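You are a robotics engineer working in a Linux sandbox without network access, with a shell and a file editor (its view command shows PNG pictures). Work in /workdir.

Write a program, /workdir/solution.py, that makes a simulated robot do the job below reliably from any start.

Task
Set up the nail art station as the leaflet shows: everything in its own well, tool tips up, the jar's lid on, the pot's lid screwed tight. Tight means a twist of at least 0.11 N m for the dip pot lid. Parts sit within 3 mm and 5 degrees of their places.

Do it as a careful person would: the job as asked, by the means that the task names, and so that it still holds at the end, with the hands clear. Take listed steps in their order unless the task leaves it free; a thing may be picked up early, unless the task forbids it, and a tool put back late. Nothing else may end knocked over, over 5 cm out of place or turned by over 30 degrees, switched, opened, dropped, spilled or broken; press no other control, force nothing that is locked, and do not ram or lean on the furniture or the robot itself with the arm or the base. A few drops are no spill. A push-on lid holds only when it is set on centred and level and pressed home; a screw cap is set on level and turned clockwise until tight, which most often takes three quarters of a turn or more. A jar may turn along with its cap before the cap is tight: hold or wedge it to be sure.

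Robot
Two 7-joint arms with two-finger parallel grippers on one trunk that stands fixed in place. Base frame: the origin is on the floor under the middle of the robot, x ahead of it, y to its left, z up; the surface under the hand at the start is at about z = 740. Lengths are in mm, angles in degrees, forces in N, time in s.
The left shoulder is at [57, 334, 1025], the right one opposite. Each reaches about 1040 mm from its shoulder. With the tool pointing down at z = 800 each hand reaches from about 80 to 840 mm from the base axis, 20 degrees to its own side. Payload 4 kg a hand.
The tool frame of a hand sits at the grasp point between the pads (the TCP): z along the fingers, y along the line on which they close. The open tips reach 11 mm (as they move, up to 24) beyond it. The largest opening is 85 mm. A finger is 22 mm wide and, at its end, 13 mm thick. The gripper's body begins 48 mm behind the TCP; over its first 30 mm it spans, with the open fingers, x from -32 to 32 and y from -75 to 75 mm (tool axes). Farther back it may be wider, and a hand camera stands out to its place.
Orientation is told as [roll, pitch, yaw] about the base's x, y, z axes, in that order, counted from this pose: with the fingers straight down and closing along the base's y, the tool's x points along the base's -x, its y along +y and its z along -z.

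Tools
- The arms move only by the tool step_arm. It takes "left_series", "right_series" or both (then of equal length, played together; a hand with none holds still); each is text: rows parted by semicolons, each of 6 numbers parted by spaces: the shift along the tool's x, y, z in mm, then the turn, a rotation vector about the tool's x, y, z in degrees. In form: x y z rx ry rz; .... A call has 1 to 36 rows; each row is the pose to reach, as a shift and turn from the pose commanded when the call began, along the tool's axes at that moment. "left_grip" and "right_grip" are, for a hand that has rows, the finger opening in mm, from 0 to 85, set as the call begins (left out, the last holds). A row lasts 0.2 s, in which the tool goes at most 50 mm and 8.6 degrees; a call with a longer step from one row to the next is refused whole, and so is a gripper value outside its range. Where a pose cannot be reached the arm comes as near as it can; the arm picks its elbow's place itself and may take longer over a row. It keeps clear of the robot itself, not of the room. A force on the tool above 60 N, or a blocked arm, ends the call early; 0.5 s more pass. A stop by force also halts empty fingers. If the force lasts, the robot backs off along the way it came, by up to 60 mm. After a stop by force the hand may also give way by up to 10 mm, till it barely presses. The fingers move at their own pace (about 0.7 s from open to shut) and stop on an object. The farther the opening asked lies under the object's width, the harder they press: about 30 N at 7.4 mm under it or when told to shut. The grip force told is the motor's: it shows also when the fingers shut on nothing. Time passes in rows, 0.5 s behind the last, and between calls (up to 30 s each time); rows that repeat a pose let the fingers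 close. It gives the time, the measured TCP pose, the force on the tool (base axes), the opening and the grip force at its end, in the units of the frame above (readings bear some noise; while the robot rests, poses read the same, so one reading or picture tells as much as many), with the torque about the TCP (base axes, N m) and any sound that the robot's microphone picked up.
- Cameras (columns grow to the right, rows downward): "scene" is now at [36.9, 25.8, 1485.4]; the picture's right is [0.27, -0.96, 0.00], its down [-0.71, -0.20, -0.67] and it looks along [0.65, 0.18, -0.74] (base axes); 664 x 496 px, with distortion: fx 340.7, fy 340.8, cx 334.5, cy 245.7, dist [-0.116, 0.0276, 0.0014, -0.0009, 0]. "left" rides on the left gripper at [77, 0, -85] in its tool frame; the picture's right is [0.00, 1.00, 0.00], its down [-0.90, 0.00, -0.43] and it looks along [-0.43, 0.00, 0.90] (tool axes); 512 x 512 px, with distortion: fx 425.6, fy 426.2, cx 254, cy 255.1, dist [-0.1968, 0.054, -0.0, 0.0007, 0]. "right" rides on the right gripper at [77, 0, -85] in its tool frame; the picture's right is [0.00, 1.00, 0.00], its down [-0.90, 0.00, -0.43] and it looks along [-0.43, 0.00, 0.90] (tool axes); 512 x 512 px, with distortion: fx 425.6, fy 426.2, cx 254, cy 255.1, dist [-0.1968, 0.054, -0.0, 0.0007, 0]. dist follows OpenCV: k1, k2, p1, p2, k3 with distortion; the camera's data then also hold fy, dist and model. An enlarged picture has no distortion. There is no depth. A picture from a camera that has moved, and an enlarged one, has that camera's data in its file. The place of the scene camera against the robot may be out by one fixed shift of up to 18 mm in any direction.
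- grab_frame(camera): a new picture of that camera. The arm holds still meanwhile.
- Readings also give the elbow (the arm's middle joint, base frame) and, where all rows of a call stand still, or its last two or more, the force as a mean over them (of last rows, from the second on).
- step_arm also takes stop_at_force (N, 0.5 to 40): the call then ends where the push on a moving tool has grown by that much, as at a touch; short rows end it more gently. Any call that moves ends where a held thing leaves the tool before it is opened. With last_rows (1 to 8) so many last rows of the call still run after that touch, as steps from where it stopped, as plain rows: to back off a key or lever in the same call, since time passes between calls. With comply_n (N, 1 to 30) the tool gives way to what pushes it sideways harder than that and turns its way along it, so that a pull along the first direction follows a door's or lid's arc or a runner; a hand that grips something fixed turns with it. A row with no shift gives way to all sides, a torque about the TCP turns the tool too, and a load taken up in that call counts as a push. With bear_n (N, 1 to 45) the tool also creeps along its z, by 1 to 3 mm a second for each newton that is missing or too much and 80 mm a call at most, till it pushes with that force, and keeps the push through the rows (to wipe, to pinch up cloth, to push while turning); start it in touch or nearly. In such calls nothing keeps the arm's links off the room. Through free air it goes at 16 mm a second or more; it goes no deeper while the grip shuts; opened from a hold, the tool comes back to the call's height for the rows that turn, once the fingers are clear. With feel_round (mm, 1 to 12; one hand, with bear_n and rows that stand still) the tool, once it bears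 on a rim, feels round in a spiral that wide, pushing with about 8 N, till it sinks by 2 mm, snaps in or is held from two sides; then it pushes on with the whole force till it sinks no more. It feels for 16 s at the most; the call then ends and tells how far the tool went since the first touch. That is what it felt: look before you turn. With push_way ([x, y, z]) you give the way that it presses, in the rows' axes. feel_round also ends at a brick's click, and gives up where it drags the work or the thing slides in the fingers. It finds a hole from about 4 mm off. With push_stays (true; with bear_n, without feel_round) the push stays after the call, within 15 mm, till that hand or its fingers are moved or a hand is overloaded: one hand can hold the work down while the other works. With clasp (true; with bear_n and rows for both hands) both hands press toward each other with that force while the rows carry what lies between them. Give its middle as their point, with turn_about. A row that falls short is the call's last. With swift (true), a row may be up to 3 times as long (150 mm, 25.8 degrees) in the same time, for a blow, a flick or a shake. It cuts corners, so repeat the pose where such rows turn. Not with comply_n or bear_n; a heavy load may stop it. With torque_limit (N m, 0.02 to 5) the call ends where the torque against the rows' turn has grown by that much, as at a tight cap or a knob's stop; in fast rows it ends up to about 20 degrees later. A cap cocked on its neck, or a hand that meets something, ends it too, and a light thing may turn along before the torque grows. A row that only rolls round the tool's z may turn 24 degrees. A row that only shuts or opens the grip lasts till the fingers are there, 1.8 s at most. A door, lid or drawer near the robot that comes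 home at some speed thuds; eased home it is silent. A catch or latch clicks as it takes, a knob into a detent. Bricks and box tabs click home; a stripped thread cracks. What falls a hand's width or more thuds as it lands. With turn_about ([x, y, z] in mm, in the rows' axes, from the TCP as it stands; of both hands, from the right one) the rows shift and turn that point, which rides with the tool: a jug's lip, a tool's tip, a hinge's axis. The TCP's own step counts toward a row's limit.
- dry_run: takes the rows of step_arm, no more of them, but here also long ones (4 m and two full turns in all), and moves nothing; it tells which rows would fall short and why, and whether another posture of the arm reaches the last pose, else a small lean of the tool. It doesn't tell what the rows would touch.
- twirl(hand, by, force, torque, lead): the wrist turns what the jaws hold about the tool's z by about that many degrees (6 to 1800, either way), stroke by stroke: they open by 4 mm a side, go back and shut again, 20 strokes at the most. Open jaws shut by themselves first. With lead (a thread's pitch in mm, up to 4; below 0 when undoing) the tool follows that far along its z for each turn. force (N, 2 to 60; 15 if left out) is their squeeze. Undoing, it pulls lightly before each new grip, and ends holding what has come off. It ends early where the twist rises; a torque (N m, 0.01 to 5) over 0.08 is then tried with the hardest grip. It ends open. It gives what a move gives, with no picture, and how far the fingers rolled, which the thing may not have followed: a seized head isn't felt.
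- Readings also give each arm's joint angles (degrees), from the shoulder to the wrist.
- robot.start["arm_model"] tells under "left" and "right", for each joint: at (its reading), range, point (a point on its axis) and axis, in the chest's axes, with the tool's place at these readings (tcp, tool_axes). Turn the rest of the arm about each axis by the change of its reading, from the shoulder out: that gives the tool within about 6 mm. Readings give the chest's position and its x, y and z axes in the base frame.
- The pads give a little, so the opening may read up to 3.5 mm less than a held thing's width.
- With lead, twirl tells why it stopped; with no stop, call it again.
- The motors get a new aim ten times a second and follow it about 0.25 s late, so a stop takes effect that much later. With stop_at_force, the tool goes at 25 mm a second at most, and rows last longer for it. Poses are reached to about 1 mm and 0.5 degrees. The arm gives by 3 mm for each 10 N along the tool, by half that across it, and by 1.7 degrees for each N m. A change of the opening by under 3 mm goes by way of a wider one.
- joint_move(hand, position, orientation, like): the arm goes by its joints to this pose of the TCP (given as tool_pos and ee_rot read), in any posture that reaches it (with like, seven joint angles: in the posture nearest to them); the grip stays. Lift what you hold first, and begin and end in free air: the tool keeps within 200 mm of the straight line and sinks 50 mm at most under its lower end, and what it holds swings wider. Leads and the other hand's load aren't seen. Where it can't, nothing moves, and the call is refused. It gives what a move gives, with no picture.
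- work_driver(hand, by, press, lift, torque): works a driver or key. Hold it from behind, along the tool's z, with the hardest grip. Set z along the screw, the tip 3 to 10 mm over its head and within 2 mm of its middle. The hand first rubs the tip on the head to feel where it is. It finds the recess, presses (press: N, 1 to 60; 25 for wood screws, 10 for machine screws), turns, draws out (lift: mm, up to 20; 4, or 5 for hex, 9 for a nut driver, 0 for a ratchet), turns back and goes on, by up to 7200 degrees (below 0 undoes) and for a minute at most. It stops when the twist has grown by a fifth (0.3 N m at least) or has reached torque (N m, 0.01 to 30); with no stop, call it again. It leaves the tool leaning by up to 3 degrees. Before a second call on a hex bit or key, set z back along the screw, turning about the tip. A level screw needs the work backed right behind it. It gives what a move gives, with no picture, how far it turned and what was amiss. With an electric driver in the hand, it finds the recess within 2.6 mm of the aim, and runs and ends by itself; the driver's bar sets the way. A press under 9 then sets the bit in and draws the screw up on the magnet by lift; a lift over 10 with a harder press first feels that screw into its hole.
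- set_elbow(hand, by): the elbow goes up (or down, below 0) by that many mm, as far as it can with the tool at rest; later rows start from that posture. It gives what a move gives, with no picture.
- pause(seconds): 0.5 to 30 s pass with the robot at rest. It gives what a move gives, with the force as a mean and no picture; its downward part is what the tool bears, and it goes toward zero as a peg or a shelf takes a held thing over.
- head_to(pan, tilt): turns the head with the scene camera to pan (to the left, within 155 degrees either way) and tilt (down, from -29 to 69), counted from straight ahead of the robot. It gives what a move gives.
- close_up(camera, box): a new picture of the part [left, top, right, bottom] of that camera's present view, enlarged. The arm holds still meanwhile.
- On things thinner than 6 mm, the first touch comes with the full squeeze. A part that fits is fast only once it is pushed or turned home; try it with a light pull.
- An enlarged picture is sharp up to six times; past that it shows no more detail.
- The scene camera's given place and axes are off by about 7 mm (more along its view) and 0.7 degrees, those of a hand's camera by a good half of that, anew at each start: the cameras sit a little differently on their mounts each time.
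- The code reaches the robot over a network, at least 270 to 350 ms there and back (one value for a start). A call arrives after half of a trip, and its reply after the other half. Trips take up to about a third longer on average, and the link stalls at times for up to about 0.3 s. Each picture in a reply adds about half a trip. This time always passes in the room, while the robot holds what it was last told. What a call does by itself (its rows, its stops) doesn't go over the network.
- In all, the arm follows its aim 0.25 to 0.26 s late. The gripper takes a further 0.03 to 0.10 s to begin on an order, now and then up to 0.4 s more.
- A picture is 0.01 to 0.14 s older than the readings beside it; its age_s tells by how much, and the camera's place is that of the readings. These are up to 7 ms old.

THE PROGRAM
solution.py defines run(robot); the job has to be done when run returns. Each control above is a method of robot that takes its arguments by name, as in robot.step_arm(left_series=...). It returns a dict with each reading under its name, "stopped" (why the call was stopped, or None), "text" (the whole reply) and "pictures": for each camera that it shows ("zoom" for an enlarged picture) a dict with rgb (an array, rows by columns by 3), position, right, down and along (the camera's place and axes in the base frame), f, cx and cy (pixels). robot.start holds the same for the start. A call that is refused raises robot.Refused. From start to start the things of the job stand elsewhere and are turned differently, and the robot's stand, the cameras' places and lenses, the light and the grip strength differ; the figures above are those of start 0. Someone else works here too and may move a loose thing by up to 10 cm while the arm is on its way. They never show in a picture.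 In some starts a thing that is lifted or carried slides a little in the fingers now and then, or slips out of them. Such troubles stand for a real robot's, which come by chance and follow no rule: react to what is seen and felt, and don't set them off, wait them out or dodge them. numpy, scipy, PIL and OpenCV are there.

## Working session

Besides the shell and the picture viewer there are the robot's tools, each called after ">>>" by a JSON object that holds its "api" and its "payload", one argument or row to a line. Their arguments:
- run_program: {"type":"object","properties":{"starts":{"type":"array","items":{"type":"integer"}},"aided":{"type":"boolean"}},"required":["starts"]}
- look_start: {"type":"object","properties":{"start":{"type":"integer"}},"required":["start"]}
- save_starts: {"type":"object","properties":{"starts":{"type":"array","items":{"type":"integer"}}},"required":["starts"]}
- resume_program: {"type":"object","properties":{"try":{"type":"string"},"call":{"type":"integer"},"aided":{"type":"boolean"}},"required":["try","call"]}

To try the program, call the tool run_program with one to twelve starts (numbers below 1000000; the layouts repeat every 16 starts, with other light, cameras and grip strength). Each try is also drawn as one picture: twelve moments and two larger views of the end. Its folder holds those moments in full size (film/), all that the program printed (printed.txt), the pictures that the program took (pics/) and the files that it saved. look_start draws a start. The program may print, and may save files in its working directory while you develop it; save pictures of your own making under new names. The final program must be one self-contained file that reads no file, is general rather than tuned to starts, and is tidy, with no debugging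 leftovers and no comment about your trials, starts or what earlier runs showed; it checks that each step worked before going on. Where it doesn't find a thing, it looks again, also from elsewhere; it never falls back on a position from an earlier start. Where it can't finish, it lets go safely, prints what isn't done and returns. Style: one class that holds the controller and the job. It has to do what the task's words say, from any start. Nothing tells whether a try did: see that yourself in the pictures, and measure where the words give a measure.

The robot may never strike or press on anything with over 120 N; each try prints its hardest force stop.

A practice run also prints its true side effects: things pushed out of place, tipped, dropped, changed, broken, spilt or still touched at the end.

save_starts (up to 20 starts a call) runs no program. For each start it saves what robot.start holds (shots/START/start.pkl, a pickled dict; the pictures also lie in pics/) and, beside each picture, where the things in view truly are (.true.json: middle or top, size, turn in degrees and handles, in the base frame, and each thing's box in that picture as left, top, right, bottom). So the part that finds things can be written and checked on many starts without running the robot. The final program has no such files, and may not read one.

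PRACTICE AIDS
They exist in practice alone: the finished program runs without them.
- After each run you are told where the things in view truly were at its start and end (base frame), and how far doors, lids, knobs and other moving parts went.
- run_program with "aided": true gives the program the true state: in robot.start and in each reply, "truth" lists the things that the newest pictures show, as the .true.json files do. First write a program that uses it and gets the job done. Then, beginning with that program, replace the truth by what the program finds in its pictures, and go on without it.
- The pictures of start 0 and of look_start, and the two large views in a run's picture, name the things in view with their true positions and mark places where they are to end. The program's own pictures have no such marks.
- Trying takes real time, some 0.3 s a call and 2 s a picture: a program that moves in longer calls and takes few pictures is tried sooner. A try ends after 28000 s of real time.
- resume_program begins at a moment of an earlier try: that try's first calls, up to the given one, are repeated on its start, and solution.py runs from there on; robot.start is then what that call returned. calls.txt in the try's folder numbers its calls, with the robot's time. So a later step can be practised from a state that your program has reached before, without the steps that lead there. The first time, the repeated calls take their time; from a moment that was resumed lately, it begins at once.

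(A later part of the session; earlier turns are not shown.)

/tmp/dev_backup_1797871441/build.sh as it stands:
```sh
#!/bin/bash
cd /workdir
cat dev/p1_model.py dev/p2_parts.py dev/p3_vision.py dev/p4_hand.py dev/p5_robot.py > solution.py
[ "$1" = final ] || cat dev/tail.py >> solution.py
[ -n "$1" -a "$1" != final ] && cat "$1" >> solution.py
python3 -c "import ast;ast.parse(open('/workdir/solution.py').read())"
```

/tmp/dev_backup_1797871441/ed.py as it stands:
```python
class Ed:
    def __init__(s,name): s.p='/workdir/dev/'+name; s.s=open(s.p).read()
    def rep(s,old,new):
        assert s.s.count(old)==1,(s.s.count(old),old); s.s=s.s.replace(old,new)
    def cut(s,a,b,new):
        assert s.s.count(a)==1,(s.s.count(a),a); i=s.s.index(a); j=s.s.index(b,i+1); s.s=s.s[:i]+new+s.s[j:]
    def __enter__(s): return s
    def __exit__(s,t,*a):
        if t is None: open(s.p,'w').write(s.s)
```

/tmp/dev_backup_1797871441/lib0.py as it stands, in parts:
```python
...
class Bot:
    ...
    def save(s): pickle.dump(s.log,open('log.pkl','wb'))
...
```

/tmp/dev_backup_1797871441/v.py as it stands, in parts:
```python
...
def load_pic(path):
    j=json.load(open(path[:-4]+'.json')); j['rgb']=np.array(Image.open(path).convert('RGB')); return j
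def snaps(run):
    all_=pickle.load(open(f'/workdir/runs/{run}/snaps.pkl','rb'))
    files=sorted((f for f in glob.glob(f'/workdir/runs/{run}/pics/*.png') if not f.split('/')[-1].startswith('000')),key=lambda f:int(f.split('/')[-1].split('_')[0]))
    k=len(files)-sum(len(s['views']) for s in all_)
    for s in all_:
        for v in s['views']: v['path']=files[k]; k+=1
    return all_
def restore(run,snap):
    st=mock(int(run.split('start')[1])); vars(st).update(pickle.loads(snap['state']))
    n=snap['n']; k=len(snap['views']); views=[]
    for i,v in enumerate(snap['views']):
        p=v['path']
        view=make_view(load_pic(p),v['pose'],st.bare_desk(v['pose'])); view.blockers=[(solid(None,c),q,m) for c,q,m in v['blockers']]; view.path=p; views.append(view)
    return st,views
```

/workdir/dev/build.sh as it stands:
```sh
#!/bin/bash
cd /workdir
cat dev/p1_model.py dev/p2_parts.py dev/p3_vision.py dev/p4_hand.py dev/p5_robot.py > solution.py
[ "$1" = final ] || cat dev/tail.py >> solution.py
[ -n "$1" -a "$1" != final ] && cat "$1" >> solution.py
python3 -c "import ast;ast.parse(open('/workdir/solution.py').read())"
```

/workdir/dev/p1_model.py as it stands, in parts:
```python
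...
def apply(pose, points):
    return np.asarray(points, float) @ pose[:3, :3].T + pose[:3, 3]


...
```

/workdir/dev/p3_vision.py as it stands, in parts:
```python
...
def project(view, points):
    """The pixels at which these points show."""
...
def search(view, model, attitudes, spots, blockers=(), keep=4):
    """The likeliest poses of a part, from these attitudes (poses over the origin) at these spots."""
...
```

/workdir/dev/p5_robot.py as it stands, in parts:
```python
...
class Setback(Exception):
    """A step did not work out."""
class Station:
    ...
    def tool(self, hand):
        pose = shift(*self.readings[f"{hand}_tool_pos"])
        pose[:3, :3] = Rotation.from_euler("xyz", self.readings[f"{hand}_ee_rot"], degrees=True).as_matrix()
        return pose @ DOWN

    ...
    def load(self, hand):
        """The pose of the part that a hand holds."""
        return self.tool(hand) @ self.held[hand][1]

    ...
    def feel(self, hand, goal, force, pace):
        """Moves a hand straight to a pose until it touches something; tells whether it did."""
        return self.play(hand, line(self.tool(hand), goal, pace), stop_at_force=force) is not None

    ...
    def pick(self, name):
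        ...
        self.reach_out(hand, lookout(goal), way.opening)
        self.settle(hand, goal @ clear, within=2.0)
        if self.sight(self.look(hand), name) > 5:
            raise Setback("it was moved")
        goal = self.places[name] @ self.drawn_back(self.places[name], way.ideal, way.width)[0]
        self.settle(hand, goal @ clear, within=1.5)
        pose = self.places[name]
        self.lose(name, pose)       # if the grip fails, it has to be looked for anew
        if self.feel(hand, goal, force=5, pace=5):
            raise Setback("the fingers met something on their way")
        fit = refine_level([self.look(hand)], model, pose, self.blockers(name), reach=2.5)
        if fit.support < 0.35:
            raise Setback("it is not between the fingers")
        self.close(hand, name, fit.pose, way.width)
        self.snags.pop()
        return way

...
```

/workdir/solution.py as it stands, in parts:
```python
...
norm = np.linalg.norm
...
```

```bash
cd /workdir/runs; f(){ awk -v a=$2 -v b=$3 '{n=($1=="."?$2:$1)} n>=a&&n<=b' $1/trace.txt | cut -c1-230 | sed -E 's/ j\[[^]]*\]//; s/ M\[[^]]*\]//'; }; f 019_start83 194 222 | grep -v ' find '; echo; grep -v '^   \.' 019_start88/trace.txt | grep 'flat brush' | cut -c1-150
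```

```text
194 t562 r1293 round cocoa [416.7, -146.5] True [418.3, -213.3, 757.6]@164.3/95.3 err[0.9, -0.0, 0.1] true@72.0/97
194 t562 r1295 choose cocoa right [164.3, 5.3, 9.5] cost=92.20 lean=90 back=2.02 more=8 direct=False
   . 195 t595 step r n9 {'right_grip': 28.0} -> [349.2, -174.9, 866.1] [9.3, 5.1, 164.3] w27.4 F[0.5, -0.1, -0.7] 
196 t595 r1316 sight cocoa 1.15 [417.1, -213.3, 757.6]@164.3/95.3 err[-0.3, -0.0, 0.1] true@72.0/97
196 t595 r1319 choose cocoa right [164.3, 5.3, 9.5] cost=89.50 lean=90 back=2.02 more=8 direct=False
   . 197 t601 step r n4 {'right_grip': 28.0} -> [349.6, -172.8, 868.3] [9.7, 5.3, 164.4] w27.4 F[0.9, 1.1, -0.1] 
   . 198 t603 step r n4  -> [351.3, -185.5, 805.1] [9.4, 5.3, 164.3] w27.4 F[0.2, 0.4, -0.5] 
199 t603 r1326 sight cocoa 0.82 [417.2, -214.1, 757.6]@164.4/95.3 err[-0.2, -0.9, 0.1] true@72.0/97
   . 200 t605 step r n1  -> [351.7, -186.2, 804.1] [9.3, 5.3, 164.3] w27.4 F[0.0, 0.7, 0.2] 
   . 201 t608 step r n8 {'stop_at_force': 5} -> [352.9, -193.0, 773.3] [9.7, 5.5, 164.4] w27.4 F[0.4, 0.3, 1.1] stopped in row 8 (right hand): the force on the tool changed by as 
201 t608 r1330 SETBACK cocoa the fingers met something on their way @pick<put_away
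   . 202 t609 step r n1 {'right_grip': 39.4} -> [352.9, -193.0, 773.3] [9.8, 5.5, 164.4] w39.7 F[0.4, -0.7, -1.0] 
   . 203 t610 step r n4  -> [348.1, -174.0, 871.4] [9.7, 5.6, 164.4] w39.7 F[0.1, -0.1, 0.4] 
   . 204 t616 step r n22 {'right_grip': 85.0} -> [372.1, -163.2, 949.9] [0.1, 0.1, -59.7] w85.2 F[-0.7, -0.4, 0.0] 
   . 206 t624 step r n30 {'right_grip': 85.0} -> [406.7, -261.1, 949.7] [0.1, 0.0, 100.3] w85.2 F[0.4, 0.2, 0.2] 
   . 208 t629 step r n17 {'right_grip': 85.0} -> [409.8, -204.0, 970.5] [0.0, 0.0, -159.5] w85.2 F[0.1, -1.0, -0.8] 
209 t629 r1405 round cocoa [397.9, -208.7] True [417.7, -213.3, 757.2]@164.4/95.3 err[0.2, -0.2, -0.4] true@72.0/97
209 t629 r1407 choose cocoa left [164.4, 20.3, -0.1] cost=118.27 lean=75 back=1.87 more=8 direct=False
   . 210 t663 step r n13  -> [458.9, -559.6, 1019.6] [0.0, -0.2, 179.9] w85.2 F[-0.4, 0.7, -0.6] 
   . 211 t669 step l n23 {'left_grip': 28.0} -> [314.0, -185.2, 861.1] [-0.1, 20.4, 164.4] w27.6 F[0.5, 0.4, -0.5] 
212 t669 r1431 sight cocoa 0.46 [417.2, -213.1, 757.2]@164.4/95.3 err[-0.2, 0.1, -0.4] true@72.0/97
212 t669 r1432 choose cocoa left [164.4, 20.3, -0.1] cost=113.63 lean=75 back=1.87 more=8 direct=False
   . 213 t673 step l n4 {'left_grip': 28.0} -> [314.0, -184.4, 862.6] [0.0, 20.4, 164.4] w27.6 F[0.7, -0.8, -0.4] 
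   . 214 t675 step l n4  -> [338.6, -190.0, 795.8] [-0.2, 20.3, 164.4] w27.6 F[0.3, 0.0, 0.7] 
   . 215 t676 step l n1  -> [337.2, -191.1, 798.4] [-0.1, 20.3, 164.3] w27.6 F[-0.8, 0.0, 0.1] 
216 t676 r1440 sight cocoa 0.35 [417.0, -213.4, 757.2]@164.4/95.3 err[-0.4, -0.2, -0.4] true@72.0/97
   . 217 t679 step l n7 {'stop_at_force': 5} -> [347.2, -194.0, 767.4] [-0.2, 20.3, 164.4] w27.6 F[-0.3, 0.4, 0.1] 
   . 219 t681 step l n1 {'left_grip': 0.0} -> [346.9, -194.4, 768.1] [-0.2, 20.3, 164.4] w20.2 F[0.8, 0.1, 0.4] 
219 t681 r1445 closed cocoa 20.20 err[0.1, -0.8, -0.4] true@73.0/96
   . 220 t689 step l n26  -> [549.6, 32.0, 798.5] [0.2, 15.0, 90.3] w20.2 F[0.0, 0.3, -0.2] 
221 t689 r1459 load cocoa [-0.8, -0.9, 1.8] [0.0, -0.9, -1.2] err[-0.2, 0.4, -0.6] true@1.0/91
   . 222 t692 step l n1  -> [549.8, 30.4, 793.6] [-0.4, 15.9, 88.3] w20.2 F[0.5, -0.3, 0.4] 

27 t79 r336 find flat brush 0.88 0.96 [359.4, 340.5, 757.9]@4.9/90.0 err[1.7, 1.1, -0.1] true@-85.0/90
228 t585 r1323 choose flat brush left [-175.1, 0.0, 0.0] cost=27.45 lean=-90 back=0.00 more=20 direct=False
231 t594 r1332 sight flat brush 2.26 [357.6, 339.2, 758.0]@5.6/90.0 err[-0.2, 0.5, 0.0] true@-85.0/90
231 t594 r1333 choose flat brush left [-174.4, 0.0, 0.0] cost=25.90 lean=-90 back=0.00 more=20 direct=False
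234 t600 r1340 sight flat brush 0.41 [357.3, 338.9, 758.2]@5.7/90.0 err[-0.5, 0.4, 0.2] true@-85.0/90
237 t606 r1345 closed flat brush 7.70 err[-0.3, 0.1, 0.2] true@-85.0/90
239 t616 r1363 load flat brush [-0.1, -0.0, -0.5] [0.0, -0.1, -0.2] err[0.1, -0.1, 0.3] true@-150.0/90
244 t624 r1371 choose flat brush right [120.0, -0.0, 0.2] cost=27.11 lean=-90 back=5.65 more=20 direct=True
247 t634 r1380 sight flat brush 0.94 [388.8, -6.7, 743.8]@-60.4/90.0 err[-0.8, 0.4, -0.2] true@-150.0/90
247 t634 r1380 choose flat brush right [119.6, -0.0, 0.2] cost=22.53 lean=-90 back=5.66 more=20 direct=True
250 t638 r1386 sight flat brush 0.78 [389.2, -6.9, 744.4]@-60.3/90.0 err[-0.3, 0.3, 0.4] true@-150.0/90
253 t644 r1392 closed flat brush 7.80 err[-0.4, 0.3, 0.4] true@-150.0/90
255 t651 r1403 load flat brush [-0.4, -0.3, -0.4] [0.0, -0.3, 0.2] err[0.2, -0.5, 0.1] true@2.0/45
259 t662 r1415 closed flat brush 8.10 err[0.0, -0.4, -0.5] true@2.0/45
265 t676 r1432 load flat brush [-0.5, -0.2, -0.9] [0.0, 0.1, 0.0] err[-0.7, -0.2, -0.2] true@3.0/0
269 t686 r1443 lower flat brush 0.09 [0.2, 0.2]
272 t689 r1449 in place flat brush True 0.85 [0.1, -0.3] -0.06 err[-1.2, 0.6, 0.9] true@3.0/0
340 t851 r1663 in place flat brush True 0.66 [1.3, -0.5] -0.06 err[1.7, 0.7, 0.9] true@3.0/0
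```

```bash
cd /workdir/dev; cat > t35.py <<'EOF'
import re,glob
for d in sorted(glob.glob('/workdir/runs/01[45689]_*')):
    try: L=[l for l in open(d+'/trace.txt') if not l.startswith('   .')]
    except: continue
    o=[float(re.search(r'@(-?[\d.]+) err',l).group(1)) for l in L if ' mount right' in l]
    f=[l for l in L if 'in place flat brush True' in l]
    if not o or not f: continue
    t=float(re.search(r'true@(-?[\d.]+)',f[-1]).group(1))
    print('%s:%.1f%s'%(d.split('start')[1],(t-o[-1]+90)%180-90,'R'*(sum('closed flat' in l for l in L)-2)),end='  ')
EOF
python t35.py; echo; grep -n "flat brush" ../runs/019_start88/trace.txt | grep -c .; python - <<'EOF'
exec(open('/workdir/dev/v.py').read())
ims=[]
for run,ns in (('019_start88',(265,272)),('019_start90',None),('019_start81',None),('019_start84',None)):
    if ns is None:
        L=[l for l in open(f'/workdir/runs/{run}/trace.txt')]
        ns=([int(l.split()[0]) for l in L if ' load flat' in l][-1],[int(l.split()[0]) for l in L if 'in place flat' in l][0])
    for s in snaps(run):
        if s['n'] in ns:
            st,vs=restore(run,s); v=vs[0]
            p=next((st.load(h) for h in st.held),None)
            if p is None: p=st.places['flat brush']
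            c=project(v,apply(p,[0,0,120])).round().astype(int); R=70
            rgb=np.pad(load_pic(v.path)['rgb'],((300,300),(300,300),(0,0)))[c[1]+300-R:c[1]+300+R,c[0]+300-R:c[0]+300+R]
            ims.append(cv2.resize(rgb,None,fx=2.5,fy=2.5,interpolation=cv2.INTER_CUBIC))
Image.fromarray(np.vstack([np.hstack(ims[0::2]),np.hstack(ims[1::2])])).save('/tmp/a.png')
EOF
```

```text
16:-0.4  17:0.0  22:-0.1  27:-0.6  28:0.2  29:0.9  30:-0.8R  24:0.7R  31:-0.1  33:0.2  34:-0.4  35:0.7  36:-0.6  46:0.2R  37:0.1  39:0.4  44:0.1  45:-0.1  48:-0.5  56:-1.5R  62:-0.1R  9:-0.6  64:0.5  65:-0.9  66:-0.2  67:-0.1  68:-0.2  70:0.8  72:-0.4R  74:0.8  75:1.1  77:-0.7  78:-0.5  79:0.0  80:0.7  81:0.8  82:-0.1  83:-0.2  84:-0.4  85:-1.0  86:-0.2  87:0.3  88:2.9R  89:-0.1  90:0.6  92:0.2  
18
```

View /tmp/a.png

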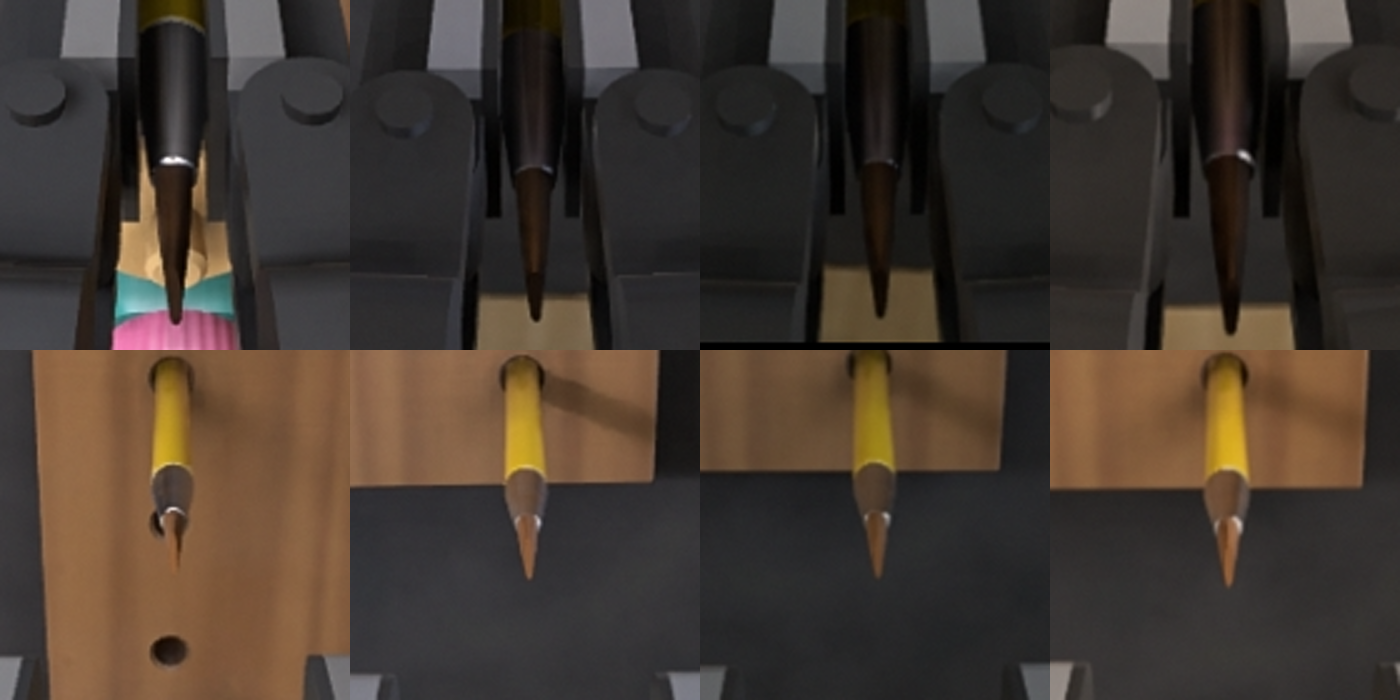

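```bash
cd /workdir/dev; python - <<'EOF'
from ed import Ed
with Ed('p5_robot.py') as e:
    e.rep('''        if self.feel(hand, goal, force=5, pace=5):
            raise Setback("the fingers met something on their way")''','''        if self.feel(hand, goal, force=5, pace=5) and norm((self.tool(hand) - goal)[:3, 3]) > 2.5:
            raise Setback("the fingers met something on their way")''')
EOF
./build.sh final; python lint.py; tail -45 ../solution.py; md5sum ../solution.py
```

```text
unused def __init__
no doc: ['evidence', '__init__', 'clear_height']
long: [] 1859

    def attempt(self, action, *arguments):
        """Tries a step once, with free hands; tells whether it worked."""
        try:
            self.recover()
            action(*arguments)
            return True
        except (Setback, ArithmeticError, LookupError, ValueError) as setback:
            print(f"Could not {action.__name__.replace('_', ' ')}", *(f"({what})" for what in arguments), "-", setback)
            return False

    def undone(self):
        """The parts that are not yet as the leaflet shows them, in its order."""
        return [name for name in PARTS if name not in self.seated or name in self.places
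                and abs(self.askew(name, self.places[name])) > (4.5 if name in SQUARE_BOTTLES else 2.5)]

    def work(self):
        """Puts the parts away in the leaflet's order, until a last look finds nothing that can be bettered."""
        tries, inspected = dict.fromkeys([*PARTS, "inspection"], 0), False
        while True:
            ready = [name for name in self.undone()
                     if tries[name] < TRIES and (name not in LIDS or LIDS[name][0] in self.seated)]
            if ready:
                tries[ready[0]] += 1
                in_well = ready[0] in self.seated and ready[0] not in SQUARE_BOTTLES     # a well hides a bottle's turn
                self.attempt(self.true_up if in_well else self.put_away, ready[0])
                inspected = False
            elif inspected or tries["inspection"] == TRIES:
                return
            else:
                tries["inspection"] += 1
                inspected = self.attempt(self.inspect)

    def run(self):
        """Does the job, takes the hands clear, and tells what is left undone."""
        if any(self.attempt(self.get_ready) for _ in range(3)):
            self.work()
        for hand in SIDES:
            any(self.attempt(self.park, hand) for _ in range(3))
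        undone = self.undone()
        print(f"Not done: {', '.join(undone)}." if undone else "The station is set up.")


def run(robot):
    Station(robot).run()
0014b5f37f9503395bfb93eab054743a  ../solution.py
```

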